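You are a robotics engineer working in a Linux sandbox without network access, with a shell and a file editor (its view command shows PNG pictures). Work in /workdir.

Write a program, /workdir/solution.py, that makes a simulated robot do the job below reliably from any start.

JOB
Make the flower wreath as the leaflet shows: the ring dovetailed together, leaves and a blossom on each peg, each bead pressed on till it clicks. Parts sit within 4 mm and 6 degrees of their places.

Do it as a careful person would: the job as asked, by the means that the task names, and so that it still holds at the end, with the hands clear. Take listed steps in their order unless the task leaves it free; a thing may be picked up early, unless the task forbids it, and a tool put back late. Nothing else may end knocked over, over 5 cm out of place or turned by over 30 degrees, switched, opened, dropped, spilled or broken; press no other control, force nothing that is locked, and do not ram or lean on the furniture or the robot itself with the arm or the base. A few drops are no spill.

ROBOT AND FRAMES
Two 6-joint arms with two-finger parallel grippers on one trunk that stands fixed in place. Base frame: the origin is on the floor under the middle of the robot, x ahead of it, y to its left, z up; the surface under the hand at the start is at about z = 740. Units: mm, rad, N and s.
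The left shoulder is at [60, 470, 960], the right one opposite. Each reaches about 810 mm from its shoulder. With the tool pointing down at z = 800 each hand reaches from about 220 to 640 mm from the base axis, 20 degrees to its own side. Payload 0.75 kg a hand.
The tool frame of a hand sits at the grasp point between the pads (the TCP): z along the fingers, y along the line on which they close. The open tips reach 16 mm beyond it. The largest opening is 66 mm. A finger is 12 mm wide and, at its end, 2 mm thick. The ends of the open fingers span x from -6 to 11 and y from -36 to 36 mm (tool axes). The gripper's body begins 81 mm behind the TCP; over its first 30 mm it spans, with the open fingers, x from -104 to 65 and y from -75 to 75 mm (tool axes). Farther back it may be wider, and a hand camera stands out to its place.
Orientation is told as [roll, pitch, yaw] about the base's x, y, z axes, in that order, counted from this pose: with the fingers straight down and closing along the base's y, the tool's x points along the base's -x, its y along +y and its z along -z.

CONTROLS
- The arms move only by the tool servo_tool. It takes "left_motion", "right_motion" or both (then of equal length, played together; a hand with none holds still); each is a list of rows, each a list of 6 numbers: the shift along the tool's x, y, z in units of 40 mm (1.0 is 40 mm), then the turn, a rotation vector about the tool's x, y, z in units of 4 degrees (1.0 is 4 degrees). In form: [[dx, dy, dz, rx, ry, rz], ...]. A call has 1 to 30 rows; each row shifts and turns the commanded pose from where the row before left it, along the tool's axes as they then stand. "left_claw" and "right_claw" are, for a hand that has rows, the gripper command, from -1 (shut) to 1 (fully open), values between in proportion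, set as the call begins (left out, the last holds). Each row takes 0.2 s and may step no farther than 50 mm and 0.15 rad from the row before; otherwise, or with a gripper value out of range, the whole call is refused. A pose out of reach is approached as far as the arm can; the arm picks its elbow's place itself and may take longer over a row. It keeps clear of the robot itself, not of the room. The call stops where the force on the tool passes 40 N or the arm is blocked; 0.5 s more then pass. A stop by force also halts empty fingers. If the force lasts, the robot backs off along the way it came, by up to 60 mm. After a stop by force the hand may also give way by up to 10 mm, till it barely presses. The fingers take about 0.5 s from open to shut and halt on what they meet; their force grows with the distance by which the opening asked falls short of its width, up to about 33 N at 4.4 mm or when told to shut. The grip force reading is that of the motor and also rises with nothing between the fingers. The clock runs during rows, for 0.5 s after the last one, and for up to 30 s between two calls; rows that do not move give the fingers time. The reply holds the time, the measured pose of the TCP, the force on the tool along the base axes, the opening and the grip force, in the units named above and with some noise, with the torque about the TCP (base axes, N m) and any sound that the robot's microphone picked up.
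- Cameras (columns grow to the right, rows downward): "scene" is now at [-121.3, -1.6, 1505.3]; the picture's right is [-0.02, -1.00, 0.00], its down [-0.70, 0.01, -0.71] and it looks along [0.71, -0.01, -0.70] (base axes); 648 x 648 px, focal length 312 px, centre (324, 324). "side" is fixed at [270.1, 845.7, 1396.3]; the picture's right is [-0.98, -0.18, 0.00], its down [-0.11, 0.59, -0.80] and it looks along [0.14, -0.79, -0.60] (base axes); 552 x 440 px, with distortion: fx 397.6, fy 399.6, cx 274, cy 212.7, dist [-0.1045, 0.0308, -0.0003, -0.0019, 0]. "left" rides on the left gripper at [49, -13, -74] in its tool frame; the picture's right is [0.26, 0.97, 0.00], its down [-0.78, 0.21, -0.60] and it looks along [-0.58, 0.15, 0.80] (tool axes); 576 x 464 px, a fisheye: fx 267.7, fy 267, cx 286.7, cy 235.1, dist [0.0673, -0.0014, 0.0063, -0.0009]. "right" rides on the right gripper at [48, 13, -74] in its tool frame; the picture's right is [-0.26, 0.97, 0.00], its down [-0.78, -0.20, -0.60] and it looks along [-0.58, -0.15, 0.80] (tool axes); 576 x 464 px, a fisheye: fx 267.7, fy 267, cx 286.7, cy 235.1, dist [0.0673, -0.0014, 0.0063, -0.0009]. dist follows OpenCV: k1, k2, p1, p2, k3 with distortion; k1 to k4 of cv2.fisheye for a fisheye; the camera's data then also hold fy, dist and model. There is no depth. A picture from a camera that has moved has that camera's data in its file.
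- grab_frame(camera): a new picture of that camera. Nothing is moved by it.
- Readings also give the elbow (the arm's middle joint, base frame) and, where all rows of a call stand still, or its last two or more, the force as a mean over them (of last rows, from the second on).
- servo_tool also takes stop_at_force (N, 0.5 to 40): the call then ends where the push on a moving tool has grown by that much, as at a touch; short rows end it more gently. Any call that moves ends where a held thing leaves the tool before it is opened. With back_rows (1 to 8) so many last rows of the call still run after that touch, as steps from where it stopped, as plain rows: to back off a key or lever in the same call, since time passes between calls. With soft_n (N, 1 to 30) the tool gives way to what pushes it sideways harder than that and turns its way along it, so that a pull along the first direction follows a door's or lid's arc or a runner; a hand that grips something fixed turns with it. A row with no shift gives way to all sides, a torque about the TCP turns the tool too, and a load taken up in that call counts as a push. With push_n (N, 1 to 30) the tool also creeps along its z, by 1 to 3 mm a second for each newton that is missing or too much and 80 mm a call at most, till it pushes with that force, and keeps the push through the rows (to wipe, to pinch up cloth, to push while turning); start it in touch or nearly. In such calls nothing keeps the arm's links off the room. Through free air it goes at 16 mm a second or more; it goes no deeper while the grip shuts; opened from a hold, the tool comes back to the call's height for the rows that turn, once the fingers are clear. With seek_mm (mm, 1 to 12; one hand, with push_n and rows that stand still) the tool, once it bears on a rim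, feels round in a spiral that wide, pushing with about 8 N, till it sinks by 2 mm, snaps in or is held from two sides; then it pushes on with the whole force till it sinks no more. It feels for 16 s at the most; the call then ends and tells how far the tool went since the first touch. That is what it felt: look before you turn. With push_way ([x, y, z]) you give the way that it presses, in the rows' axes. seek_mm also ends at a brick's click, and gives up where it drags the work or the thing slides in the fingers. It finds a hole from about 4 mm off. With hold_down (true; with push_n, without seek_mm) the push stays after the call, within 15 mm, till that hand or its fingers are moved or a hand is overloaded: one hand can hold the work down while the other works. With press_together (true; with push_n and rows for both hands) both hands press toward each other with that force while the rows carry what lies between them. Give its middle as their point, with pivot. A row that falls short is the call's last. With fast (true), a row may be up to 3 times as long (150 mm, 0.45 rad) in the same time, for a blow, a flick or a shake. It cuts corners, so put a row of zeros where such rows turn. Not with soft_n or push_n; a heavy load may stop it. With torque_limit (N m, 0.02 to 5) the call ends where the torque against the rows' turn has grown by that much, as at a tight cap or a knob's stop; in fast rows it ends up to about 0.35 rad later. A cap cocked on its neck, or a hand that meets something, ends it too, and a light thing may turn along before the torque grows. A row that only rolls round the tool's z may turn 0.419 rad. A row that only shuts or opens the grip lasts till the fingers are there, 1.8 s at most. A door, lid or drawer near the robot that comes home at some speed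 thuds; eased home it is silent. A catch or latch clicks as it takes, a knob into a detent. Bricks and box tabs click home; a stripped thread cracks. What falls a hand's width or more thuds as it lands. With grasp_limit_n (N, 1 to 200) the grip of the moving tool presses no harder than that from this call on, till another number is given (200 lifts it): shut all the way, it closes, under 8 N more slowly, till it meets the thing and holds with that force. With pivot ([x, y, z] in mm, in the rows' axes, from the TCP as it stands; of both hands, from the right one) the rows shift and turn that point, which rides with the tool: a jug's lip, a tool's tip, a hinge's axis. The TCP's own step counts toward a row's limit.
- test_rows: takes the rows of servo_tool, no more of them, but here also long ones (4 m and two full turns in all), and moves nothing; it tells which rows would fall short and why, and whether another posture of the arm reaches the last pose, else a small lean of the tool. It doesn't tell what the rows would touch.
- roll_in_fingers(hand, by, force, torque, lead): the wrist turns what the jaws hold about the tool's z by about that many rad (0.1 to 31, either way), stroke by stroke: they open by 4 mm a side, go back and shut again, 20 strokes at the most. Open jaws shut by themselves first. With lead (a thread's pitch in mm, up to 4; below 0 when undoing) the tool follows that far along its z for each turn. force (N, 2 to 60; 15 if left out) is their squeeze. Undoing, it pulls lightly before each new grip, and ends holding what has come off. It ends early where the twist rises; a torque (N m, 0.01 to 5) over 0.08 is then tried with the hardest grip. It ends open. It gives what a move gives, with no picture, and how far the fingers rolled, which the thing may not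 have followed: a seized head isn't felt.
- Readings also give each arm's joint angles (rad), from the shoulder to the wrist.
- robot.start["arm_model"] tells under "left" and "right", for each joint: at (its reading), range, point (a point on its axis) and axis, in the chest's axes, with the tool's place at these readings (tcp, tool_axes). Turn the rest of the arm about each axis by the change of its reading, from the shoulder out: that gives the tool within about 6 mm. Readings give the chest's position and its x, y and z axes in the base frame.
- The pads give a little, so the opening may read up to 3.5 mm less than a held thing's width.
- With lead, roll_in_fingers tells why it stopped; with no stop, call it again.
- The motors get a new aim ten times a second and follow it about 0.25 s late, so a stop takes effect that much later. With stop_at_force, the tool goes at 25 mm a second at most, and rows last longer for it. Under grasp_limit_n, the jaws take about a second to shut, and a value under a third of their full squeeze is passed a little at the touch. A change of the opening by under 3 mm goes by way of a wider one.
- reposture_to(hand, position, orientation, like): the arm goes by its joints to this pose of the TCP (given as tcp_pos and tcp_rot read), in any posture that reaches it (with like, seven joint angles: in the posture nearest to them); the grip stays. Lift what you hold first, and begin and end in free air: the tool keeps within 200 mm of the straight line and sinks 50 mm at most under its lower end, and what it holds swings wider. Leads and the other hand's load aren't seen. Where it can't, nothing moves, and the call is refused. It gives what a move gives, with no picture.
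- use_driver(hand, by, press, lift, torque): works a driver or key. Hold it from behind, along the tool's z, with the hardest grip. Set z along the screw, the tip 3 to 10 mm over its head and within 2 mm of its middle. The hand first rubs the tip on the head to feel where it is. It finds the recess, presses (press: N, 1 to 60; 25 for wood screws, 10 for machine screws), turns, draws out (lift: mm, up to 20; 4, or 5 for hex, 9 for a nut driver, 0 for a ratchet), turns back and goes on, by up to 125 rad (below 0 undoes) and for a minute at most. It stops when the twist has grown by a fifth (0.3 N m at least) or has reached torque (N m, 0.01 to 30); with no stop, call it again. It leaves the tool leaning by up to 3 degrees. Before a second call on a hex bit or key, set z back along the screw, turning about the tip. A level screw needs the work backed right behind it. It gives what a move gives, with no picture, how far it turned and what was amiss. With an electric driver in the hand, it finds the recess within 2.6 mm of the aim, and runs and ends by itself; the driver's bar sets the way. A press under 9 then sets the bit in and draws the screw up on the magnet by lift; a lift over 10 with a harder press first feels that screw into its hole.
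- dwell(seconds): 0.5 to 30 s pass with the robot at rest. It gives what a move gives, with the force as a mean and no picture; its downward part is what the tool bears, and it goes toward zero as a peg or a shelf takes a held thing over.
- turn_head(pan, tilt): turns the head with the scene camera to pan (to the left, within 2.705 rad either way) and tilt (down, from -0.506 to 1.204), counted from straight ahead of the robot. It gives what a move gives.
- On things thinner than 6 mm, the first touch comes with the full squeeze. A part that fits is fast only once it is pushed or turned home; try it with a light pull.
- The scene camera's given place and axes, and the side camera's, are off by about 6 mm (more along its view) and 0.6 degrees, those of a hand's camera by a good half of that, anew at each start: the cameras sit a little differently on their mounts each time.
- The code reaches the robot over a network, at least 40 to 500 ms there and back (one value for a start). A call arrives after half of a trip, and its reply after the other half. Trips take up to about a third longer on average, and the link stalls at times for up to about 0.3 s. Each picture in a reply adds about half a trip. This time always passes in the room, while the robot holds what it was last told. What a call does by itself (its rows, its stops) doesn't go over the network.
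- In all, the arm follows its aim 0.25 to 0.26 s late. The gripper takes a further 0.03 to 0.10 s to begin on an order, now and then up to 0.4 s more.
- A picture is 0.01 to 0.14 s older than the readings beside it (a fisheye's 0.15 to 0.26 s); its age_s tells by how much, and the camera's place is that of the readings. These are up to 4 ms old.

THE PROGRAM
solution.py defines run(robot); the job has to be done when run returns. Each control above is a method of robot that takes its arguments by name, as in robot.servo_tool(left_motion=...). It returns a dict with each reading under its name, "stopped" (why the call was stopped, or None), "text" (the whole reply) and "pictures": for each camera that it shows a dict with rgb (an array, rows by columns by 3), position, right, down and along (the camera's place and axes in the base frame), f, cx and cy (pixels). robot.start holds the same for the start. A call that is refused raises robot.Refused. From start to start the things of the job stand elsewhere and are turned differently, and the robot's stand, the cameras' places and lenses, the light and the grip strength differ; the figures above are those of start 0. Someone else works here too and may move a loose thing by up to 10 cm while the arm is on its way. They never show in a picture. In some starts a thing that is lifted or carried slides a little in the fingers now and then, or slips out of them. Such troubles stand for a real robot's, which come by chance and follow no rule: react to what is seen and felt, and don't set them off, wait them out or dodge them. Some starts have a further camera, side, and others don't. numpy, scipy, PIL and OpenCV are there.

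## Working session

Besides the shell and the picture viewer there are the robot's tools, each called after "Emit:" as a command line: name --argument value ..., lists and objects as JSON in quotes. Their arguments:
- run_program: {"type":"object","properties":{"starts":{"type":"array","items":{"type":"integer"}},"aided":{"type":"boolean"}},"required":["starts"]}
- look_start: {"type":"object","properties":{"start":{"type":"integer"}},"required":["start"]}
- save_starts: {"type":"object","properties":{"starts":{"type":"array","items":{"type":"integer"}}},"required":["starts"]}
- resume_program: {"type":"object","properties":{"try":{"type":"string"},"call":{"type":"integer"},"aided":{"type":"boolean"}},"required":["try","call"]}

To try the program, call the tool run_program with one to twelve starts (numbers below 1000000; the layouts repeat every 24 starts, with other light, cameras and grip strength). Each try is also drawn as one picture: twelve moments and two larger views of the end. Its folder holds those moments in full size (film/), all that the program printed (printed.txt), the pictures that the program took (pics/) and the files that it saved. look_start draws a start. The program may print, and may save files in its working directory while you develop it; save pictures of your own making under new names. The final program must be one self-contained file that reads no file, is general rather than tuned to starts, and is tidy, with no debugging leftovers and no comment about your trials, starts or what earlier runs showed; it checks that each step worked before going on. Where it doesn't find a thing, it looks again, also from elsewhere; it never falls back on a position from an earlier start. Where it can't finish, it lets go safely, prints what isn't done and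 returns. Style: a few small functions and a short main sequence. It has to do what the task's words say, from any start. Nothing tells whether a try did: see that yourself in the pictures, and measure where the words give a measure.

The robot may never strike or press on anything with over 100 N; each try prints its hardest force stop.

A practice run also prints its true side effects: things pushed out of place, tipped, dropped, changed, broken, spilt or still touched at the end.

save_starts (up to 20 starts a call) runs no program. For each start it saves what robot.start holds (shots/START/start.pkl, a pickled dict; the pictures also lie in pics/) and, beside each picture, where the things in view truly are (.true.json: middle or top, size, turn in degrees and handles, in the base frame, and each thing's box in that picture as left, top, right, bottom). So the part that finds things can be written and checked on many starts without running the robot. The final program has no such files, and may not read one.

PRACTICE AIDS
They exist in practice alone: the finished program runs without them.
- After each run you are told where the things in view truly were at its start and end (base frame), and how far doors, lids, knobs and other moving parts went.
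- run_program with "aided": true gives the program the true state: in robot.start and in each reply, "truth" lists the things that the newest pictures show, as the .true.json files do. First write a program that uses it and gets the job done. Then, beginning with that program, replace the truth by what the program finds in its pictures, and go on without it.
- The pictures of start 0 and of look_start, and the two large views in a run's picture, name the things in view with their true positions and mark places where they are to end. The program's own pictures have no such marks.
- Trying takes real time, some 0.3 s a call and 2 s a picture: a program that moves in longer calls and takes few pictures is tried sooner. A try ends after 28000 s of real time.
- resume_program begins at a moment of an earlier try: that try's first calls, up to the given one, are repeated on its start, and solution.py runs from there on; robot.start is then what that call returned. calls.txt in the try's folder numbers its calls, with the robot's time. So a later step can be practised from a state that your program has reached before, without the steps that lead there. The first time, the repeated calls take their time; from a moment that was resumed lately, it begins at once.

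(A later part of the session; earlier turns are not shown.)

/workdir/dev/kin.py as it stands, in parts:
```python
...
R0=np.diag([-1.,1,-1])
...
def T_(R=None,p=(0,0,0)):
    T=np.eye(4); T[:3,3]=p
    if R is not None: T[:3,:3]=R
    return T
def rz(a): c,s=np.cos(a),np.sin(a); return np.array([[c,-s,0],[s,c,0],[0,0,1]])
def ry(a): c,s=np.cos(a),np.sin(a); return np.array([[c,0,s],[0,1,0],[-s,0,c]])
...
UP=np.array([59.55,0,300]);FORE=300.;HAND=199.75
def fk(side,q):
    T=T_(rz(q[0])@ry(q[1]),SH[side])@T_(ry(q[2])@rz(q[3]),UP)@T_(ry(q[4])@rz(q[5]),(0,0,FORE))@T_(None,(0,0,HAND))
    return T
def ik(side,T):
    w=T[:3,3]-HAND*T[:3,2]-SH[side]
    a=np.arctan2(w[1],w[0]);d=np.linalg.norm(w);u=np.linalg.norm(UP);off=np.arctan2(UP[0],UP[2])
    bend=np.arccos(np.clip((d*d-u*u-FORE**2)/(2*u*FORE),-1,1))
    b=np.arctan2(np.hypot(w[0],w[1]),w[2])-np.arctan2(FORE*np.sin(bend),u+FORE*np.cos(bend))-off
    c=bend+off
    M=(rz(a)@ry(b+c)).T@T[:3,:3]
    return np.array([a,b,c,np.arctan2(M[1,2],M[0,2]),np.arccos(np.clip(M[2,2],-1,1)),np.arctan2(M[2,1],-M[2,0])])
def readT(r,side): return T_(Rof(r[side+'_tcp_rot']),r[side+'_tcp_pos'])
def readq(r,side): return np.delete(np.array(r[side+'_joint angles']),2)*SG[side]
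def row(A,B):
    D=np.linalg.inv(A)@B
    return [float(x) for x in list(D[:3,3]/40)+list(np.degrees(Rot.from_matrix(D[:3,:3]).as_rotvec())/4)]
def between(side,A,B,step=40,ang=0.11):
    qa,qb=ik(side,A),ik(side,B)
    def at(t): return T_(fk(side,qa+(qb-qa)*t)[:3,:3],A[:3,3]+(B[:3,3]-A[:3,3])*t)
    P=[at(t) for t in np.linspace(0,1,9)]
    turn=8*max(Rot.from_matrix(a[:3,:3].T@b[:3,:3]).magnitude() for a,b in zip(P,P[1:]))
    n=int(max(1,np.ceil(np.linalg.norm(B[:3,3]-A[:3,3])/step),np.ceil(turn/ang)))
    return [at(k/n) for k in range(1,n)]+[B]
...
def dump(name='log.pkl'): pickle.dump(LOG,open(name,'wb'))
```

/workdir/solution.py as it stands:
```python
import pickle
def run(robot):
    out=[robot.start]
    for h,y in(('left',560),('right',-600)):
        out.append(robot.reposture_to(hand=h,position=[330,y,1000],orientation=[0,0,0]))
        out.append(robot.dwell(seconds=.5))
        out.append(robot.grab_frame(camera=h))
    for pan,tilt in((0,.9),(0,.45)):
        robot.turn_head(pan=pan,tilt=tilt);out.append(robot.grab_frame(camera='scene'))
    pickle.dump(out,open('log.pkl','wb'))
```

View /workdir/tmp/m.png

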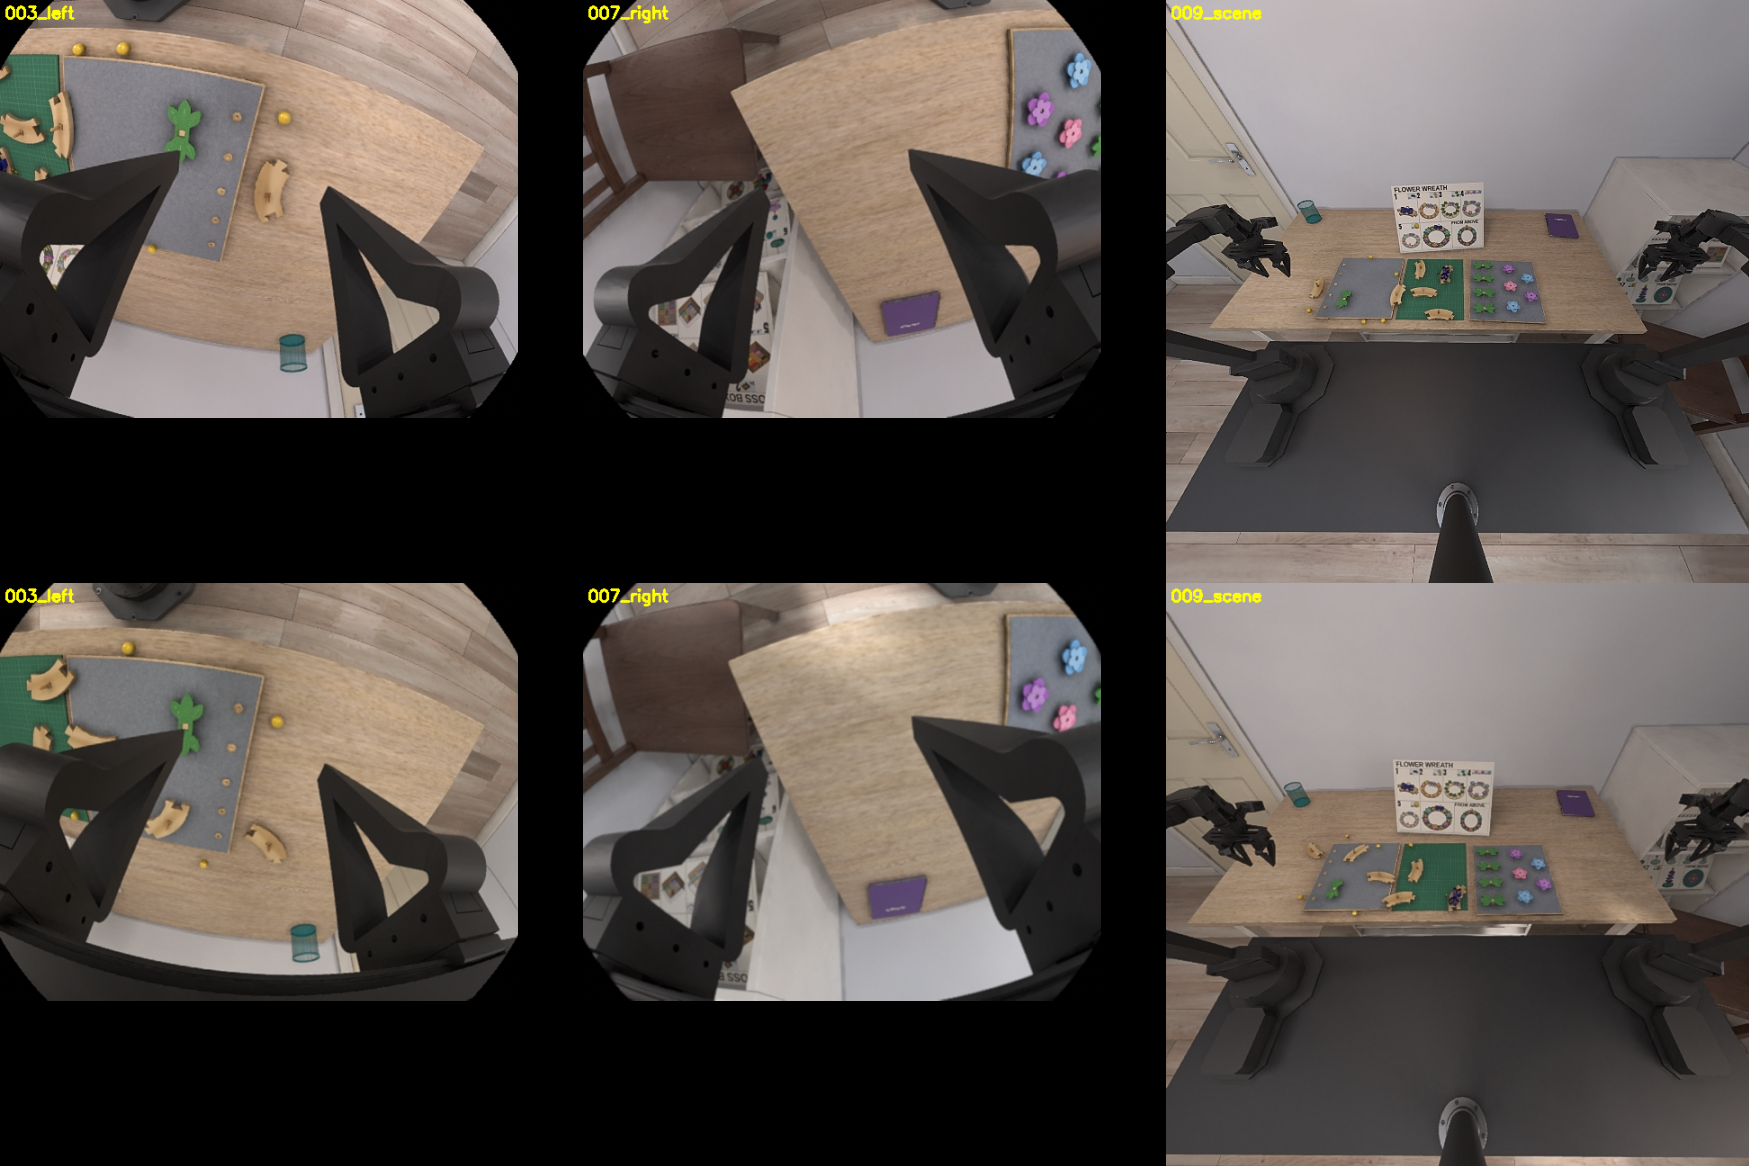

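```bash
cd /workdir && cat > dev/a.py <<'E'
import pickle,numpy as np
for s in range(0,24,3):
    d=pickle.load(open(f'/workdir/shots/{s}/start.pkl','rb'))
    print(s,d['chest position'],d['chest axes'][0],[ (np.round(j['point'],1).tolist()) for j in d['arm_model']['left']['joints'][:2]] if 'joints' in d['arm_model']['left'] else d['arm_model']['left'].keys())
print(d.keys())
o=pickle.load(open('/workdir/runs/008_start0/log.pkl','rb'))
print(o[1]['text'][:1500]); print(o[1].keys()); print(o[3].keys())
E
python3 dev/a.py
cat > dev/exp_fric.py <<'E'
import pickle
def run(robot):
    rng=np.random.default_rng(int(robot.start['left_tcp_pos'][0]*10))
    out=[];cmd={};Q={}
    for h,y in(('left',450),('right',-450)):
        robot.reposture_to(hand=h,position=[400,y,950],orientation=[0,0,0])
        cmd[h]=T_(R0,(400,y,950))
    def play(P,tag):
        n=max(len(p) for p in P.values())
        for h in P: P[h]=P[h]+[P[h][-1]]*(n-len(P[h]))
        for k in range(0,n,30):
            a={}
            for h in P:
                a[h+'_motion']=[]
                for T in P[h][k:k+30]:
                    a[h+'_motion'].append(row(cmd[h],T));cmd[h]=T
            r=robot.servo_tool(**a)
            if r['stopped'] or 'reach' in r['text']: print(tag,r['text'][:200],[np.round(ik(h,cmd[h]),2) for h in P])
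        out.append(dict(tag=tag,cmd=dict(cmd),r=r))
    for k in range(16):
        P={}
        for h,s in(('left',1),('right',-1)):
            while True:
                T=T_(rz(rng.uniform(-3,3))@ry(rng.uniform(-.8,.8))@R0,(rng.uniform(300,620),s*rng.uniform(170,620),rng.uniform(850,880)))
                q=ik(h,T)
                if q[2]>.42 and .45<q[4]<2 and abs(q[5])<2.6 and (k%2 or q[2]<.8): break
            Q[h]=q;P[h]=between(h,cmd[h],T,45,.13)+[T]
        play(P,'arrive')
        A=np.array([15,15,25,20,20,20])*1e-3;B=-np.array([15,70,35,20,20,20])*1e-3
        for tag,d in [('pre',A),('minus',B),('plus',A)]+[('step',A+.001534*i) for i in(1,2,3)]+[('hold',A+.001534*3)]:
            play({h:[fk(h,Q[h]+d)]*(2 if tag in('minus','plus') else 1) if tag not in('minus','plus') else between(h,cmd[h],fk(h,Q[h]+d),25)+[fk(h,Q[h]+d)] for h in Q},tag)
    pickle.dump(out,open('log.pkl','wb'))
E
cat dev/kin.py dev/exp_fric.py > solution.py
```

```text
0 [0.1, -0.0, 960.0] [1.0, 0.0, 0.0] dict_keys(['at', 'range', 'point', 'axis', 'slides', 'tcp', 'tool_axes'])
3 [0.1, -0.1, 959.9] [1.0, 0.0, 0.0] dict_keys(['at', 'range', 'point', 'axis', 'slides', 'tcp', 'tool_axes'])
6 [-0.0, 0.1, 960.2] [1.0, 0.0, 0.0] dict_keys(['at', 'range', 'point', 'axis', 'slides', 'tcp', 'tool_axes'])
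9 [0.0, -0.0, 959.9] [1.0, 0.0, 0.0] dict_keys(['at', 'range', 'point', 'axis', 'slides', 'tcp', 'tool_axes'])
12 [0.0, 0.0, 960.1] [1.0, 0.0, 0.0] dict_keys(['at', 'range', 'point', 'axis', 'slides', 'tcp', 'tool_axes'])
15 [0.3, 0.0, 960.0] [1.0, 0.0, 0.0] dict_keys(['at', 'range', 'point', 'axis', 'slides', 'tcp', 'tool_axes'])
18 [-0.1, 0.2, 960.0] [1.0, 0.0004, 0.0] dict_keys(['at', 'range', 'point', 'axis', 'slides', 'tcp', 'tool_axes'])
21 [0.2, -0.0, 960.1] [1.0, 0.0, 0.0] dict_keys(['at', 'range', 'point', 'axis', 'slides', 'tcp', 'tool_axes'])
dict_keys(['stopped', 'text', 'clock', 'left_tcp_pos', 'left_tcp_rot', 'left_ft_force', 'left_moment', 'left_gripper_width', 'left_gripper_force', 'left_joint angles', 'left_elbow', 'right_tcp_pos', 'right_tcp_rot', 'right_ft_force', 'right_moment', 'right_gripper_width', 'right_gripper_force', 'right_joint angles', 'right_elbow', 'chest position', 'chest axes', 'head pan, tilt', 'pictures', 'arm_model'])
clock: 2.2
left_tcp_pos: [331.7, 559.2, 992.6]
left_tcp_rot: [-0.009, 0.028, 0.002]
left_ft_force: [6.8, 1.7, 1.2]
left_moment: [-0.08, 0.13, 0.03]
left_gripper_width: 66.2
left_gripper_force: 0.1
left_joint angles: [-0.318, -0.192, 0.0, 2.011, 0.0, 1.353, -0.316]
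left_elbow: [60.0, 472.0, 1267.9]
right_tcp_pos: [261.5, -125.9, 1074.4]
right_tcp_rot: [-0.009, 0.004, 0.0]
right_ft_force: [-1.0, -0.9, -0.6]
right_moment: [0.01, 0.03, -0.02]
right_gripper_width: 66.1
right_gripper_force: 0.0
right_joint angles: [1.042, 0.143, 0.0, 1.344, 0.0, 1.667, 1.04]
right_elbow: [112.9, -378.4, 1249.8]
chest position: [0.1, -0.0, 960.0]
chest axes: [[1.0, 0.0001, 0.0], [-0.0001, 1.0, 0.0], [0.0, 0.0, 1.0]]
head pan, tilt: [-0.019, 0.78]
dict_keys(['stopped', 'text', 'clock', 'left_tcp_pos', 'left_tcp_rot', 'left_ft_force', 'left_moment', 'left_gripper_width', 'left_gripper_force', 'left_joint angles', 'left_elbow', 'right_tcp_pos', 'right_tcp_rot', 'right_ft_force', 'right_moment', 'right_gripper_width', 'right_gripper_force', 'right_joint angles', 'right_elbow', 'chest position', 'chest axes', 'head pan, tilt', 'truth', 'pictures'])
dict_keys(['stopped', 'text', 'taken', 'truth', 'pictures'])
```

Emit:
run_program --starts '[8,9,34]' --aided true

```text
start 8: the program ran to its end; ended at 198 s after 135 calls; force stops 0; side effects: none; picture: runs/009_start8/film.png
truly, at the start (base frame, mm): bow segment middle [432.0, -103.0, 756.0], turned -118.0 degrees; ring segment middle [575.0, 87.0, 762.0], turned -172.0 degrees; leaf spray middle [645.0, -277.0, 762.0], turned -86.0 degrees; felt blossom middle [592.0, -475.0, 763.0], turned -63.0 degrees; ring segment middle [448.0, 12.0, 758.0], turned -5.0 degrees; leaf spray middle [565.0, -283.0, 762.0], turned -86.0 degrees; felt blossom middle [640.0, -391.0, 763.0], turned -40.0 degrees; ring segment middle [737.0, 315.0, 762.0], turned -176.0 degrees; leaf spray middle [486.0, -289.0, 762.0], turned -86.0 degrees; felt blossom middle [535.0, -399.0, 763.0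], turned -17.0 degrees; ring segment middle [405.0, 131.0, 765.0], turned 6.0 degrees; leaf spray middle [406.0, -295.0, 762.0], turned -86.0 degrees; felt blossom middle [490.0, -482.0, 763.0], turned 6.0 degrees; ring segment middle [614.0, 219.0, 765.0], turned -150.0 degrees; leaf spray middle [450.0, 316.0, 762.0], turned 0.0 degrees; felt blossom middle [429.0, -407.0, 763.0], turned 29.0 degrees
truly, at the end (base frame, mm): bow segment middle [432.0, -103.0, 756.0], turned -118.0 degrees; ring segment middle [575.0, 87.0, 762.0], turned -172.0 degrees; leaf spray middle [645.0, -277.0, 762.0], turned -86.0 degrees; felt blossom middle [592.0, -475.0, 763.0], turned -63.0 degrees; ring segment middle [448.0, 12.0, 758.0], turned -5.0 degrees; leaf spray middle [565.0, -283.0, 762.0], turned -86.0 degrees; felt blossom middle [640.0, -391.0, 763.0], turned -40.0 degrees; ring segment middle [737.0, 315.0, 762.0], turned -176.0 degrees; leaf spray middle [486.0, -289.0, 762.0], turned -86.0 degrees; felt blossom middle [535.0, -399.0, 763.0], turned -17.0 degrees; ring segment middle [405.0, 131.0, 765.0], turned 6.0 degrees; leaf spray middle [406.0, -295.0, 762.0], turned -86.0 degrees; felt blossom middle [490.0, -482.0, 763.0], turned 6.0 degrees; ring segment middle [614.0, 219.0, 765.0], turned -150.0 degrees; leaf spray middle [450.0, 316.0, 762.0], turned 0.0 degrees; felt blossom middle [429.0, -407.0, 763.0], turned 29.0 degrees

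start 9: the program ran to its end; ended at 231 s after 131 calls; force stops 0; side effects: none; picture: runs/009_start9/film.png
truly, at the start (base frame, mm): bow segment middle [367.0, -4.0, 756.0], turned -91.0 degrees; ring segment middle [606.0, 173.0, 765.0], turned 54.0 degrees; leaf spray middle [608.0, -212.0, 762.0], turned -88.0 degrees; felt blossom middle [547.0, -409.0, 763.0], turned -65.0 degrees; ring segment middle [506.0, 508.0, 760.0], turned 66.0 degrees; leaf spray middle [528.0, -215.0, 762.0], turned -88.0 degrees; felt blossom middle [599.0, -326.0, 763.0], turned -42.0 degrees; ring segment middle [673.0, 405.0, 762.0], turned 70.0 degrees; leaf spray middle [448.0, -218.0, 762.0], turned -88.0 degrees; felt blossom middle [493.0, -330.0, 763.0], turned -19.0 degrees; ring segment middle [530.0, 6.0, 758.0], turned 101.0 degrees; leaf spray middle [368.0, -222.0, 762.0], turned -88.0 degrees; felt blossom middle [445.0, -412.0, 763.0], turned 4.0 degrees; ring segment middle [368.0, 159.0, 765.0], turned 56.0 degrees; leaf spray middle [400.0, 366.0, 762.0], turned 0.0 degrees; felt blossom middle [387.0, -334.0, 763.0], turned 27.0 degrees
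truly, at the end (base frame, mm): bow segment middle [367.0, -4.0, 756.0], turned -91.0 degrees; ring segment middle [606.0, 173.0, 765.0], turned 54.0 degrees; leaf spray middle [608.0, -212.0, 762.0], turned -88.0 degrees; felt blossom middle [547.0, -409.0, 763.0], turned -65.0 degrees; ring segment middle [506.0, 508.0, 760.0], turned 66.0 degrees; leaf spray middle [528.0, -215.0, 762.0], turned -88.0 degrees; felt blossom middle [599.0, -326.0, 763.0], turned -42.0 degrees; ring segment middle [673.0, 405.0, 762.0], turned 70.0 degrees; leaf spray middle [448.0, -218.0, 762.0], turned -88.0 degrees; felt blossom middle [493.0, -330.0, 763.0], turned -19.0 degrees; ring segment middle [530.0, 6.0, 758.0], turned 101.0 degrees; leaf spray middle [368.0, -222.0, 762.0], turned -88.0 degrees; felt blossom middle [445.0, -412.0, 763.0], turned 4.0 degrees; ring segment middle [368.0, 159.0, 765.0], turned 56.0 degrees; leaf spray middle [400.0, 366.0, 762.0], turned 0.0 degrees; felt blossom middle [387.0, -334.0, 763.0], turned 27.0 degrees

start 34: the program ran to its end; ended at 236 s after 136 calls; force stops 0; side effects: none; picture: runs/009_start34/film.png
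truly, at the start (base frame, mm): bow segment middle [468.0, -12.0, 756.0], turned -43.0 degrees; ring segment middle [616.0, 152.0, 764.0], turned -79.0 degrees; leaf spray middle [617.0, -213.0, 762.0], turned -91.0 degrees; felt blossom middle [545.0, -406.0, 763.0], turned -68.0 degrees; ring segment middle [565.0, 278.0, 765.0], turned 0.0 degrees; leaf spray middle [537.0, -211.0, 762.0], turned -91.0 degrees; felt blossom middle [601.0, -326.0, 763.0], turned -45.0 degrees; ring segment middle [565.0, 358.0, 765.0], turned 0.0 degrees; leaf spray middle [457.0, -210.0, 762.0], turned -91.0 degrees; felt blossom middle [495.0, -324.0, 763.0], turned -22.0 degrees; ring segment middle [498.0, 138.0, 762.0], turned 162.0 degrees; leaf spray middle [377.0, -209.0, 762.0], turned -91.0 degrees; felt blossom middle [443.0, -403.0, 763.0], turned 1.0 degrees; ring segment middle [370.0, 241.0, 765.0], turned 90.0 degrees; leaf spray middle [400.0, 366.0, 762.0], turned 0.0 degrees; felt blossom middle [389.0, -322.0, 763.0], turned 24.0 degrees
truly, at the end (base frame, mm): bow segment middle [468.0, -12.0, 756.0], turned -43.0 degrees; ring segment middle [616.0, 152.0, 764.0], turned -79.0 degrees; leaf spray middle [617.0, -213.0, 762.0], turned -91.0 degrees; felt blossom middle [545.0, -406.0, 763.0], turned -68.0 degrees; ring segment middle [565.0, 278.0, 765.0], turned 0.0 degrees; leaf spray middle [537.0, -211.0, 762.0], turned -91.0 degrees; felt blossom middle [601.0, -326.0, 763.0], turned -45.0 degrees; ring segment middle [565.0, 358.0, 765.0], turned 0.0 degrees; leaf spray middle [457.0, -210.0, 762.0], turned -91.0 degrees; felt blossom middle [495.0, -324.0, 763.0], turned -22.0 degrees; ring segment middle [498.0, 138.0, 762.0], turned 162.0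 degrees; leaf spray middle [377.0, -209.0, 762.0], turned -91.0 degrees; felt blossom middle [443.0, -403.0, 763.0], turned 1.0 degrees; ring segment middle [370.0, 241.0, 765.0], turned 90.0 degrees; leaf spray middle [400.0, 366.0, 762.0], turned 0.0 degrees; felt blossom middle [389.0, -322.0, 763.0], turned 24.0 degrees
```

```bash
cd /workdir && cat runs/009_start*/printed.txt | head; cat > dev/fitfric.py <<'E'
from kin import *
np.set_printoptions(precision=1,suppress=True,linewidth=200)
def heights(q):
    A=T_(rz(q[0])@ry(q[1]));B=A@T_(ry(q[2])@rz(q[3]),UP);C=B@T_(ry(q[4])@rz(q[5]),(0,0,FORE))
    return np.array([B[2,3],C[2,3],(C@[0,0,HAND,1])[2],100*C[2,0]])
def loads(q): return np.array([(heights(q+1e-4*e)-heights(q))/1e-4 for e in np.eye(6)])/500
ALL=[]
for s in(8,9,34):
  o=pickle.load(open(f'/workdir/runs/009_start{s}/log.pkl','rb'))
  for h in('left','right'):
    D=[]
    for k in range(0,len(o),8):
        q=np.array([ik(h,readT(e['r'],h)) for e in o[k:k+8]]);c=np.array([ik(h,e['cmd'][h]) for e in o[k:k+8]])
        D.append((q,c))
        if s==8 and h=='left' and k<80: print(q[3],'minus',(c-q)[2]*1e3,'plus',(c-q)[3]*1e3,'hold',(c-q)[7]*1e3)
    ALL.append(D)
    m=np.array([(c-q)[2] for q,c in D])*1e3;p=np.array([(c-q)[3] for q,c in D])*1e3;st=np.array([(c-q)[4:8].mean(0) for q,c in D])*1e3
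    print(s,h,'minus',m.mean(0),m.std(0),'plus',p.mean(0),p.std(0),'steps',st.mean(0),st.std(0))
D=sum(ALL,[])
for j in range(6):
  for name,i in(('minus',[2]),('plus',[3]),('steps',[4,5,6])):
    X=np.array([np.r_[1,loads(q[i[0]])[j]] for q,c in D]);y=np.array([(c-q)[i,j].mean() for q,c in D])*1e3
    w=np.linalg.lstsq(X,y,rcond=1e-4)[0];print(j+1,name,w,'res',(y-X@w).std().round(2),(y-X@w).reshape(6,-1).mean(1))
for q,c in D[:3]: print(np.diff(q[3:8],axis=0).T.ravel()*1e3)
E
python3 dev/fitfric.py
```

```text
[-0.4  1.   0.7 -0.   1.5 -2.1] minus [ -3.4 -55.9   7.1  -1.5 -12.7  -0.4] plus [ 4.  -8.2 -0.5  0.1 -1.8  2.5] hold [  3.9  -4.9 -12.5  -0.6   6.5   3.1]
[ 0.2  0.4  1.7 -0.1  1.3 -0.2] minus [ -2.9 -35.1 -19.   -3.1   2.6  -5.2] plus [ 5.4 -0.4 -5.1 -2.   9.6  5.3] hold [ 6.  -0.5 -4.1  0.4  7.6  7.7]
[ 0.2  1.   0.7  0.1  1.6 -2.5] minus [ -4.1 -47.6  -6.9  -0.1  -3.3  -5.6] plus [  2.1 -13.5   0.9   1.8  -1.    3. ] hold [ 1.8 -9.9 -4.2  1.8  1.4  1.9]
[-0.4  0.8  0.9  0.2  1.6 -2.4] minus [ -4.3 -46.  -10.6   1.1  -5.7  -4.1] plus [  2.8 -10.7   2.9   4.2  -1.    5. ] hold [ 1.7 -9.  -5.9  5.4  3.4  6.5]
[-0.6  1.   0.7  0.3  1.7 -2.2] minus [ -6.3 -40.8 -27.5   1.9   4.1  -4. ] plus [ 0.4 -5.1 -8.1  4.3  6.1 -1.4] hold [ 1.1 -6.1 -8.7  6.2  5.7 -0.2]
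[-0.1  0.7  1.2  0.1  1.2  2.5] minus [ -0.9 -40.6 -16.9  -2.2   0.7  -2.4] plus [ 3.3 -4.7 -2.5  4.3  7.8 -0. ] hold [ 2.8 -5.9 -4.7  2.1  5.3  0.9]
[-0.2  1.   0.7  0.1  1.7  0.5] minus [ -3.  -45.7 -18.8   1.    0.9  -4.8] plus [ 3.3 -6.2 -5.   5.4  6.1  7.9] hold [  4.3  -6.6 -15.9   2.4   9.2  10.3]
[ 0.4  0.9  0.9 -0.5  1.6 -1.1] minus [ -3.  -51.2  -9.7  -5.2  -1.7   0.5] plus [  4.   -3.5 -10.7   1.3  12.    6. ] hold [  4.3  -7.  -12.3   0.    8.   -0.6]
[0.  0.9 0.8 0.  1.6 0. ] minus [ -4.7 -46.  -24.8  -0.5   5.1  -6.9] plus [  1.9 -15.8   7.2   0.5  -5.    0.5] hold [  2.2 -10.9  -1.4   0.3   5.7   2.1]
[0.  0.7 1.3 0.2 1.7 0.3] minus [ -4.4 -43.8  -9.4   0.3  -1.   -5. ] plus [-0.3 -4.1 -4.8  5.5  9.6  4. ] hold [ 1.2 -6.1 -6.1  2.7  8.9  3.2]
8 left minus [ -2.8 -46.3 -12.5  -0.7  -0.9  -3. ] [1.6 5.2 8.1 2.1 4.8 2.1] plus [ 3.2 -6.  -4.7  3.2  6.3  4.3] [1.9 5.2 8.5 2.9 6.2 2.8] steps [ 3.1 -6.8 -7.2  2.6  6.6  4.3] [1.3 3.3 7.7 2.3 4.  2.9]
8 right minus [ -0.5 -41.7 -16.8  -3.   -0.6  -0.6] [ 3.   9.8 18.5  4.2  8.7  7.6] plus [ 4.5 -3.5 -1.9  1.6  5.2  6.1] [ 2.7  7.1 11.   3.5  6.4  4.6] steps [ 3.1 -4.6 -6.5  2.   5.4  3.5] [1.7 6.3 8.5 2.5 5.2 3.7]
9 left minus [ -3.9 -46.  -11.1  -1.9  -1.8  -4.3] [ 1.7 11.8 13.3  3.1  6.8  4.6] plus [ 1.5 -4.  -4.1  3.5  5.3  1.7] [2.  5.9 7.  2.  5.2 3.4] steps [ 1.4 -5.3 -7.3  2.4  6.   0.6] [1.2 4.6 6.6 2.7 4.  2.4]
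9 right minus [ -1.4 -49.9 -10.4  -2.6  -2.9  -1.4] [1.6 6.9 8.3 3.7 3.9 3.3] plus [ 3.9 -5.5  0.1  2.2  6.   3.8] [2.  4.4 6.8 2.5 5.  2.9] steps [ 4.1 -7.8 -2.9  1.1  5.4  3.5] [1.2 5.3 6.7 2.5 5.2 4.1]
34 left minus [ -4.2 -40.6 -16.7  -2.1  -2.8  -4.8] [2.8 9.4 8.2 5.5 5.1 6. ] plus [ 1.1  2.2 -9.8  0.7  7.9  2.1] [ 3.3  4.8 14.1  3.6  8.5  5.3] steps [ 1.  -2.4 -9.8  1.3  5.3  0.9] [ 2.5  5.1 10.4  3.   4.6  5.3]
34 right minus [ -2.  -40.7 -21.   -4.    1.1  -2. ] [ 2.6  7.3 11.8  3.   7.9  4.9] plus [ 3.3  0.5 -5.7  0.8  6.8  3.5] [ 2.7  4.6 10.5  4.5  5.5  5.7] steps [ 2.8 -1.  -9.4  0.6  6.7  3.4] [ 1.4  4.1 10.9  2.8  5.3  4.4]
1 minus [-2.5  0.   0.   0.   0. ] res 2.65 [-0.3  2.  -1.4  1.  -1.8  0.5]
1 plus [2.9 0.  0.  0.  0. ] res 2.75 [ 0.3  1.6 -1.4  1.  -1.8  0.4]
1 steps [2.7 0.  0.  0.  0. ] res 1.98 [ 0.5  0.6 -1.2  1.5 -1.6  0.3]
2 minus [-7.9  0.9 19.7 16.2 -7.9] res 6.65 [-0.1  1.9 -1.5 -4.9  2.2  2.4]
2 plus [ -9.4  62.5 -31.9  -3.7   1.1] res 5.87 [-2.5 -1.2 -0.7 -2.9  4.4  2.8]
2 steps [ -1.4  37.1 -17.4   3.6  -0.7] res 4.89 [-1.3 -0.4 -0.2 -3.   1.9  3.1]
3 minus [-6.1 -0.  23.9 -8.3 10.4] res 12.42 [ 2.9 -2.2  3.7  4.3 -2.1 -6.6]
3 plus [32.1 -0.  55.4 13.4 -0.6] res 9.74 [ 0.7  2.3 -0.2  5.  -5.8 -2. ]
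3 steps [30.1  0.  67.7  1.3  3.6] res 7.98 [ 1.4  0.6 -0.4  4.9 -3.6 -2.8]
4 minus [-2.1 -0.   0.  21.1 -2.8] res 3.13 [ 0.7  0.2  0.5 -0.7  0.5 -1.2]
4 plus [ 2.1  0.   0.  20.3  1.2] res 2.69 [ 0.3  0.5  1.4 -0.2 -1.2 -0.8]
4 steps [ 1.7 -0.   0.  14.3 -1.3] res 2.3 [ 0.3  0.8  0.9 -0.8 -0.4 -0.8]
5 minus [-2.2  0.   0.  23.7 -0.8] res 6.3 [ 0.1  1.1 -1.3 -1.3 -0.9  2.3]
5 plus [ 5.2  0.   0.  11.3  1.9] res 6.24 [-0.1 -0.8 -1.4 -0.1  2.1  0.4]
5 steps [ 4.3  0.   0.  19.  -0.8] res 4.71 [ 0.5 -0.3 -0.4 -0.4 -0.   0.7]
6 minus [ -2.7   0.    0.    0.  -92.8] res 5.22 [-0.3  1.9 -1.4  1.1 -2.   0.6]
6 plus [  3.6   0.    0.    0.  -19.7] res 4.51 [ 0.7  2.6 -2.   0.2 -1.5 -0.1]
6 steps [  2.8   0.    0.    0.  -18.2] res 4.29 [ 1.7  1.1 -2.2  0.7 -2.1  0.8]
[ 2.6  0.1  1.9  0.1 -0.1  1.8  0.3 -0.6  5.5 -0.4  9.7  1.9  0.4  2.3  2.6  0.  -0.2  2.5 -4.7 -1.3  2.6 -0.3  1.6  0.1]
[ 2.6  1.3  0.4 -0.4  4.1  0.7  0.5 -0.6  2.6 -0.5  0.4  1.1  0.7  1.9 -0.4 -0.1  4.7  1.2  1.  -0.5  2.  -0.1  0.6 -0.3]
[ 2.  -0.1  2.7  0.4  2.2 -1.4  0.5 -0.3 -1.  10.5 -0.7  0.9 -0.5  4.1  0.9  0.1  1.6 -3.4  4.6 -0.6 -0.2  0.1  5.5  0.3]
```

```bash
cd /workdir && sed -e "s/ik(h,readT(e\['r'\],h))/readq(e['r'],h)/" dev/fitfric.py > dev/a.py && cat >> dev/a.py <<'E'
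d=np.array([ik(h,readT(e['r'],h))-readq(e['r'],h) for e in o])*1e3
print(d.mean(0),d.std(0))
E
python3 dev/a.py
```

```text
[-0.4  1.   0.7 -0.   1.5 -2.1] minus [ -2.5 -54.5   5.4   0.  -12.   -2.3] plus [ 2.5 -8.5 -0.6  1.  -1.   1.7] hold [  4.1  -3.9 -14.   -1.4   8.6   2.3]
[ 0.2  0.4  1.7 -0.1  1.3 -0.2] minus [ -2.  -35.  -17.7  -3.    1.8  -6.5] plus [ 5.  -1.  -4.7 -1.   8.8  3.5] hold [ 4.6 -1.4 -4.1 -0.4  6.4  6.1]
[ 0.2  1.   0.7  0.1  1.6 -2.5] minus [ -3.6 -46.9  -8.5  -1.7  -2.4  -5.7] plus [  1.4 -12.9  -2.5   1.3   0.6   2.3] hold [ 1.  -8.3 -6.9  2.9  4.2 -0.1]
[-0.4  0.8  0.9  0.2  1.6 -2.4] minus [ -4.7 -46.   -9.3   2.   -5.7  -5.3] plus [  3.3 -12.    4.7   3.   -1.7   3.7] hold [ 1.9 -7.4 -7.7  4.6  5.9  6.3]
[-0.6  1.   0.7  0.3  1.7 -2.2] minus [ -6.4 -41.6 -26.4   3.    4.3  -5.5] plus [  1.6  -3.6 -10.4   5.    7.3  -2.5] hold [ 0.2 -6.  -8.8  7.6  4.9  1.1]
[-0.1  0.7  1.2  0.1  1.2  2.5] minus [ -1.2 -39.2 -17.   -4.2   0.3  -1.1] plus [ 2.8 -5.2 -2.   3.8  7.3 -0.1] hold [ 2.4 -5.5 -4.4  1.4  7.  -0.5]
[-0.2  1.   0.7  0.1  1.7  0.5] minus [ -2.8 -47.5 -14.4  -0.4  -3.2  -5.1] plus [ 3.2 -7.5 -2.4  4.6  4.8  6.9] hold [  3.8  -5.9 -15.8   0.2   9.4   9.5]
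[ 0.4  0.9  0.9 -0.5  1.6 -1.1] minus [ -3.2 -52.6  -8.3  -4.3  -2.    0.3] plus [  3.8  -4.6 -11.3   0.7  12.    5.3] hold [  3.4  -8.  -11.7   0.3   7.6  -2.1]
[0.  0.9 0.8 0.  1.6 0. ] minus [ -5.4 -45.5 -26.1   0.4   4.6  -8.5] plus [  1.6 -14.5   5.9   2.4  -4.4   0.5] hold [  3.2 -11.9  -1.5   0.    5.2   1.1]
[0.  0.7 1.3 0.2 1.7 0.3] minus [ -5.  -42.6 -10.9   0.1  -0.8  -5.3] plus [ 1.  -3.6 -4.9  5.1 10.2  3.7] hold [ 1.6 -6.  -5.3  1.7  8.8  3.3]
8 left minus [ -2.7 -45.9 -12.8  -1.1  -0.8  -3.5] [1.9 5.2 7.8 2.1 4.9 2.5] plus [ 3.3 -6.2 -4.5  3.1  6.2  3.6] [1.8 5.2 8.9 2.7 6.1 2.7] steps [ 3.1 -6.6 -7.7  2.4  7.   3.6] [1.3 3.2 7.5 2.8 3.6 3. ]
8 right minus [ -0.5 -41.1 -17.4  -3.   -0.5  -0.3] [ 2.8  9.3 18.3  4.1  8.8  7.1] plus [ 4.6 -3.2 -2.4  2.1  5.2  6.7] [ 2.5  6.6 10.3  4.   5.8  3.9] steps [ 3.2 -4.5 -6.7  2.5  5.4  4.2] [1.8 6.  8.2 2.8 5.1 3.8]
9 left minus [ -3.7 -46.1 -10.6  -2.1  -2.4  -5.3] [ 1.5 11.9 13.9  3.6  7.1  4.1] plus [ 1.5 -4.  -4.6  3.2  5.2  0.6] [1.8 5.8 7.1 2.1 5.3 3.4] steps [ 1.4 -5.4 -7.1  2.1  5.8  0.1] [1.1 4.5 6.4 2.8 3.9 2.7]
9 right minus [ -1.5 -50.1 -10.3  -2.7  -2.9  -0.4] [1.5 7.2 8.2 3.9 4.1 3. ] plus [ 3.8 -5.6  0.2  2.5  5.9  4.6] [2.  4.3 6.2 2.7 4.7 2.4] steps [ 4.3 -7.7 -2.7  0.9  5.3  4.5] [1.2 5.4 6.7 2.6 5.1 3.4]
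34 left minus [ -3.8 -40.3 -16.9  -2.6  -2.5  -5.2] [3.1 9.6 8.3 5.9 5.2 5.9] plus [  1.1   2.2 -10.    1.1   8.2   1.1] [ 3.2  5.1 14.7  3.5  8.3  5.7] steps [ 0.9 -2.5 -9.7  1.3  5.2 -0. ] [ 2.5  5.  10.1  3.   4.6  5.2]
34 right minus [ -2.3 -40.7 -20.8  -3.9   0.6  -1.4] [ 2.8  7.6 12.2  3.   7.8  4.8] plus [ 2.9  0.5 -5.7  0.9  6.6  4.5] [ 2.6  4.3 10.5  4.   5.8  6. ] steps [ 2.8 -1.4 -9.   0.8  6.1  4. ] [ 1.6  3.9 10.6  2.7  5.6  4.3]
1 minus [-2.4  0.   0.   0.   0. ] res 2.62 [-0.3  2.  -1.3  0.9 -1.4  0.2]
1 plus [2.9 0.  0.  0.  0. ] res 2.66 [ 0.4  1.7 -1.4  1.  -1.7  0. ]
1 steps [2.7 0.  0.  0.  0. ] res 2.08 [ 0.5  0.8 -1.3  1.6 -1.8  0.2]
2 minus [-10.8  11.3  11.9  16.4  -9.8] res 6.75 [ 0.2  2.2 -1.7 -5.2  2.2  2.3]
2 plus [-11.5  64.2 -34.   -4.5   0.8] res 5.85 [-2.8 -0.9 -0.7 -2.9  4.4  2.9]
2 steps [ -2.2  38.8 -19.    3.7  -2.2] res 4.71 [-1.1 -0.3 -0.3 -2.8  1.7  2.8]
3 minus [-5.5 -0.  24.9 -8.1 13.6] res 12.48 [ 2.6 -2.8  4.2  4.4 -2.1 -6.5]
3 plus [34.4 -0.  60.8 12.4  0.1] res 9.65 [ 1.1  2.  -0.6  5.3 -6.  -1.9]
3 steps [30.1 -0.  67.2  2.1  6.9] res 7.77 [ 0.8  0.5 -0.3  4.9 -3.3 -2.6]
4 minus [-2.3 -0.   0.  21.1 -7.3] res 3.17 [ 0.5  0.3  0.6 -0.7  0.3 -1. ]
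4 plus [ 2.2  0.   0.  19.2 -3.6] res 2.63 [ 0.1  0.7  1.1 -0.1 -0.8 -0.9]
4 steps [ 1.8 -0.   0.  13.7 -7.3] res 2.28 [ 0.2  1.   0.7 -1.1 -0.2 -0.7]
5 minus [-2.1 -0.   0.  23.  -6.1] res 6.39 [ 0.2  1.3 -1.6 -1.3 -0.7  2.1]
5 plus [ 4.9 -0.   0.  15.8 -2.5] res 6.07 [-0.3 -0.7 -1.5 -0.1  2.3  0.3]
5 steps [ 4.5 -0.   0.  18.8 -7.4] res 4.63 [ 0.8 -0.3 -0.3 -0.3 -0.3  0.4]
6 minus [ -2.7   0.    0.    0.  -40.8] res 5.28 [-0.8  2.3 -2.5  2.2 -2.5  1.3]
6 plus [  3.5   0.    0.    0.  -35.5] res 4.74 [ 0.1  3.2 -3.   1.1 -2.5  1. ]
6 steps [  2.9   0.    0.    0.  -37.3] res 4.38 [ 1.   1.8 -2.8  1.7 -3.   1.4]
[ 1.  0.  2.  0.  0.  0.  0.  0.  5.  4.  9.  0.  1.  2.  2.  2.  0.  0. -5.  0.  2.  0.  2.  0.]
[1. 2. 0. 2. 3. 0. 2. 0. 2. 0. 2. 0. 2. 2. 0. 0. 5. 0. 2. 0. 2. 0. 0. 0.]
[ 2.  0.  1.  2.  0.  0.  0.  0.  2.  8. -1.  0.  0.  3.  0.  0. -2. -2.  5.  0.  0.  1.  4.  2.]
[-0.1 -0.2  0.3  0.2 -0.5  0.6] [0.7 1.  1.5 1.2 1.4 1.2]
```

```bash
cd /workdir && cat > dev/a.py <<'E'
from kin import *
np.set_printoptions(precision=1,suppress=True,linewidth=220,floatmode='fixed',sign=' ')
lo=np.array([-2.5,-45,-15,-2.3,-1,-2.7])*1e-3;hi=np.array([2.8,-4,-6,2,6,3])*1e-3
o=pickle.load(open(f'/workdir/runs/009_start34/log.pkl','rb'))
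for k,e in enumerate(o[:48]):
    s=''
    for h in('left','right'):
        q=ik(h,readT(e['r'],h));A=fk(h,q+(lo if e['tag']=='minus' else hi));C=e['cmd'][h]
        s+=' | '+' '.join('%5.1f'%x for x in np.r_[A[:3,3]-C[:3,3],1e3*Rot.from_matrix(A[:3,:3]@C[:3,:3].T).as_rotvec()])+'  q3 %.2f'%q[2]
    print('%-7s'%e['tag'],e['r']['clock'],s)
E
python3 dev/a.py
```

```text
arrive  7.3  |   1.3   3.6  -3.5   6.2   3.1  -5.3  q3 0.43 |  -2.1   0.7  -3.2  -3.2  15.2   1.2  q3 0.77
pre     8.3  |   1.8  -0.1  -0.6   0.5   2.6   0.1  q3 0.44 |   1.0   3.5   0.0   3.8  -5.2   0.5  q3 0.78
minus   9.9  |  -0.5   1.4  -0.8   4.4   1.4  -0.5  q3 0.45 |   0.8  -1.3  -1.9  -2.9   6.1   0.2  q3 0.74
plus    11.4  |  -0.0  -0.7  -2.0   4.5  -3.7  -2.5  q3 0.50 |   1.8  -0.6   0.6   4.8  -4.3  -0.0  q3 0.80
step    12.4  |  -1.2  -0.2  -4.1   5.5   8.2  -1.6  q3 0.49 |   1.4  -0.9   0.1   3.9  -1.8   1.2  q3 0.80
step    13.3  |  -1.7   0.3  -5.2   6.4   8.1  -2.4  q3 0.50 |   0.2  -1.4  -1.4  -1.0   5.2   1.0  q3 0.81
step    14.2  |  -1.2   1.3  -3.8   4.9   9.8   1.7  q3 0.50 |   0.1  -0.3  -1.3   1.0   3.4   3.6  q3 0.80
hold    15.2  |  -1.1   1.5  -3.7   4.9   9.8   1.7  q3 0.49 |   0.0  -0.2  -1.5  -1.0   3.4   3.6  q3 0.80
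arrive  21.4  |  -0.3   0.3  -5.0  10.8  24.2  -2.4  q3 2.29 |  -2.3   1.5  -9.5   2.7  30.3  -6.9  q3 2.05
pre     22.3  |   2.4  -1.2  -1.6   0.7  -3.1  -1.6  q3 2.32 |   1.8  -1.6  -2.0  -1.8   8.5   1.3  q3 2.07
minus   23.9  |   1.8  -0.6   6.3  -7.5 -15.2  -0.2  q3 2.27 |   0.8  -1.4   5.6   0.8  -6.3  -0.3  q3 2.02
plus    25.4  |   2.7  -2.2   3.4  -2.3 -11.6   1.6  q3 2.31 |   3.4   1.1   1.8   3.4  -9.4  -3.1  q3 2.07
step    26.3  |   2.7  -2.3   2.6  -2.3  -9.2   2.2  q3 2.31 |   2.8   0.3   1.9   4.0  -8.6  -2.0  q3 2.07
step    27.3  |   3.1  -2.2   2.8  -2.3 -11.9   3.3  q3 2.32 |   1.9  -0.1   0.7   1.6   0.8  -2.0  q3 2.07
step    28.2  |   3.0  -1.9   2.4   0.5 -11.2  -2.2  q3 2.32 |   2.6  -0.5   1.1   1.8  -3.3  -0.7  q3 2.08
hold    29.2  |   2.7  -1.8   2.2  -0.3 -10.0  -2.1  q3 2.32 |   2.2  -0.3   1.0   1.6  -1.3  -1.2  q3 2.08
arrive  35.4  |  -0.5   3.9  -3.3   4.2  14.9  -0.3  q3 0.75 |  -2.5   0.4  -3.9  -2.6   9.4   0.1  q3 0.69
pre     36.3  |  -0.7   0.6   0.8  -4.7   1.5   1.0  q3 0.77 |   0.8  -1.4   0.8  -2.8  -6.5  -0.7  q3 0.71
minus   37.9  |   1.9   2.4  -2.7  -1.5  12.4   2.3  q3 0.69 |  -2.6  -2.2  -1.9  -3.9   6.2   0.7  q3 0.68
plus    39.5  |   1.4   0.7  -0.4  -7.2   1.2  -0.2  q3 0.76 |  -1.6  -3.1   0.2   0.0   0.1   2.7  q3 0.73
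step    40.4  |   0.5   0.8  -2.0  -3.2   7.8  -1.5  q3 0.76 |  -1.6  -2.5  -0.8   0.1   0.2   3.2  q3 0.73
step    41.5  |  -0.9   1.4  -4.1   5.5  12.4   1.0  q3 0.76 |  -2.8  -1.6  -2.6  -4.9   8.1   3.5  q3 0.72
step    42.5  |  -1.2   0.8  -5.4   3.0  13.6  -0.3  q3 0.77 |  -3.0  -1.7  -2.2  -3.5   9.6   4.1  q3 0.72
hold    43.4  |  -1.2   0.9  -5.7   3.4  14.3   0.3  q3 0.76 |  -2.9  -1.6  -2.2  -2.0   8.4   4.7  q3 0.73
arrive  51.6  |  -0.1   0.3 -11.1  -0.5  28.3  -9.4  q3 2.16 |  -4.0  -0.8 -11.9 -11.9  34.3  -7.9  q3 1.98
pre     52.5  |  -0.3  -0.6  -6.1   4.3  13.7  -2.9  q3 2.20 |   0.4  -0.6  -4.3  -0.3  10.1  -2.7  q3 2.00
minus   54.1  |  -0.8   0.3   4.4  -0.1  -7.8  -1.8  q3 2.16 |  -0.3   0.1   2.3   2.5  -2.1  -3.2  q3 1.95
plus    55.7  |   3.5   1.4   2.2  -1.0 -10.5  -5.1  q3 2.19 |   1.9  -1.2   4.3   4.4  -3.4  -0.1  q3 2.00
step    56.6  |   2.5   1.5   1.7  -1.2 -12.5  -4.4  q3 2.20 |   1.8  -1.8   4.1   4.1  -2.2   0.9  q3 2.00
step    57.6  |   2.7   1.2   2.0  -2.2 -15.0  -4.6  q3 2.20 |   0.0  -0.1   3.9   4.0  -1.9  -0.0  q3 2.01
step    58.5  |   1.6   1.0   0.9   1.7  -5.4  -3.8  q3 2.20 |   0.4   0.8   4.6   4.5  -6.6  -1.0  q3 2.01
hold    59.5  |   1.5   1.0   0.3   2.8  -3.6  -2.5  q3 2.20 |   0.1   1.0   3.5   4.1  -3.6  -1.0  q3 2.01
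arrive  62.8  |  -1.1   4.8  -4.3   0.9  10.7   0.7  q3 0.67 |   0.1   2.3  -2.2   6.2   8.2  -0.2  q3 0.73
pre     63.9  |   1.4   1.0  -0.8  -2.5   1.5   0.4  q3 0.66 |   1.2  -1.6   0.5   1.7  -3.5   5.2  q3 0.77
minus   65.6  |  -0.6   1.2  -3.5  -1.0   9.1   0.7  q3 0.63 |  -0.6  -0.1  -2.5   1.8  -0.2  -3.5  q3 0.73
plus    67.4  |  -0.4   0.7   1.5  -3.5  -1.5   0.1  q3 0.69 |   0.9   1.2   0.1   3.6  -4.5   0.6  q3 0.77
step    68.4  |  -1.6   1.4  -2.1   4.8   6.4   2.2  q3 0.69 |  -0.9   0.9  -0.8   1.5   2.1  -0.9  q3 0.78
step    69.3  |  -2.2   1.1  -2.5   4.2   5.2   1.5  q3 0.70 |  -0.7   1.0  -1.0   3.8   3.3  -1.4  q3 0.77
step    70.3  |  -2.1   1.3  -2.9   4.5   9.0   2.3  q3 0.70 |  -0.6   0.7  -1.0   3.0   2.0  -3.0  q3 0.78
hold    71.2  |  -2.1   1.5  -3.0   4.5   9.0   2.3  q3 0.70 |  -0.8   0.8  -1.3   3.6   1.2  -2.0  q3 0.78
arrive  79.4  |  -1.5   0.3  -6.8   1.9  32.0  -7.7  q3 2.04 |  -2.5   2.0  -9.3  -4.7  31.2  -2.6  q3 1.95
pre     80.5  |   1.4  -0.0  -2.4   3.1   7.2  -0.3  q3 2.06 |   0.9   2.8  -4.2   0.1   8.6  -2.1  q3 1.98
minus   82.0  |   1.5  -0.3   6.5   1.2 -10.0   1.6  q3 2.01 |   0.0   0.3   2.7   3.2  -8.7  -0.1  q3 1.94
plus    83.6  |   3.3   1.3   5.7   2.5 -10.2  -3.5  q3 2.06 |   1.1   0.6   3.0   0.8  -8.8  -1.2  q3 1.98
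step    84.5  |   2.8   1.3   4.3   1.3  -6.3  -2.0  q3 2.06 |   0.8  -0.1   2.7   1.4  -9.8  -0.8  q3 1.99
step    85.5  |   0.4   0.4   2.8  -0.7  -2.0  -0.4  q3 2.07 |   0.8   0.0   2.7  -0.5  -7.7   0.9  q3 1.99
step    86.4  |   1.2   0.9   3.3  -1.5  -6.7   0.5  q3 2.07 |   1.3   0.6   3.1  -0.3 -12.3   1.9  q3 1.99
hold    87.4  |   1.0   1.0   3.2  -2.8  -7.0   2.6  q3 2.07 |   1.0   0.7   2.9  -1.2 -10.4   1.9  q3 1.99
```

```bash
cd /workdir && cat > dev/exp_fric.py <<'E'
import pickle
def run(robot):
    out=[];cmd={};Q={}
    for h,x,y in(('left',610,470),('right',480,-470)):
        robot.reposture_to(hand=h,position=[400,y,950],orientation=[0,0,0])
        robot.reposture_to(hand=h,position=[x,y,900],orientation=[0,0,0])
        cmd[h]=T_(R0,(x,y,900))
    def play(tag,steps):
        a={}
        for h in cmd:
            a[h+'_motion']=[]
            for d in steps:
                T=cmd[h]@T_(Rot.from_rotvec(np.array(d[3:])*1e-3).as_matrix(),d[:3])
                a[h+'_motion'].append([float(x) for x in np.r_[np.array(d[:3])/40,np.degrees(np.array(d[3:])*1e-3)/4]]);cmd[h]=T
        r=robot.servo_tool(**a)
        out.append(dict(tag=tag,cmd=dict(cmd),r=r))
    Z=[0]*6
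    play('down',[[0,0,15,0,0,0]]*4)
    for i in range(5): play('zero',[Z])
    for i in range(6): play('tiny',[[0,0,.01,0,0,0]])
    for i in range(5): play('roll30',[[0,0,0,0,0,30]])
    for i in range(8): play('roll1.5',[[0,0,0,0,0,1.534]])
    for i in range(8): play('z.3',[[0,0,.3,0,0,0]])
    for i in range(6): play('z1.5',[[0,0,1.5,0,0,0]]);play('zero',[Z])
    for i in range(4): play('z.3x5',[[0,0,.3,0,0,0]]*5+[Z])
    play('y10',[[0,10,0,0,0,0],Z])
    for i in range(8): play('y.3',[[0,.3,0,0,0,0]])
    for i in range(5): play('y1.5',[[0,1.5,0,0,0,0],Z])
    play('x10',[[10,0,0,0,0,0],Z])
    for i in range(8): play('x.3',[[.3,0,0,0,0,0]])
    for i in range(10): play('j5',[[.3064,0,0,0,1.534,0]])
    pickle.dump(out,open('log.pkl','wb'))
E
cat dev/kin.py dev/exp_fric.py > solution.py
cat > dev/a.py <<'E'
from kin import *
import sys
o=pickle.load(open(f'/workdir/runs/{sys.argv[1]}/log.pkl','rb'))
for k,e in enumerate(o):
    s=''
    for h in('left','right'):
        A=readT(e['r'],h);C=readT(o[max(k-1,0)]['r'],h)
        s+=' | '+' '.join('%4.1f'%x for x in A[:3,3]-C[:3,3])+'  lag '+' '.join('%3.0f'%x for x in 1e3*(ik(h,e['cmd'][h])-(ik(h,A)+readq(e['r'],h))/2))
    print('%-7s'%e['tag'],s)
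E
```

```text
(no output)
```

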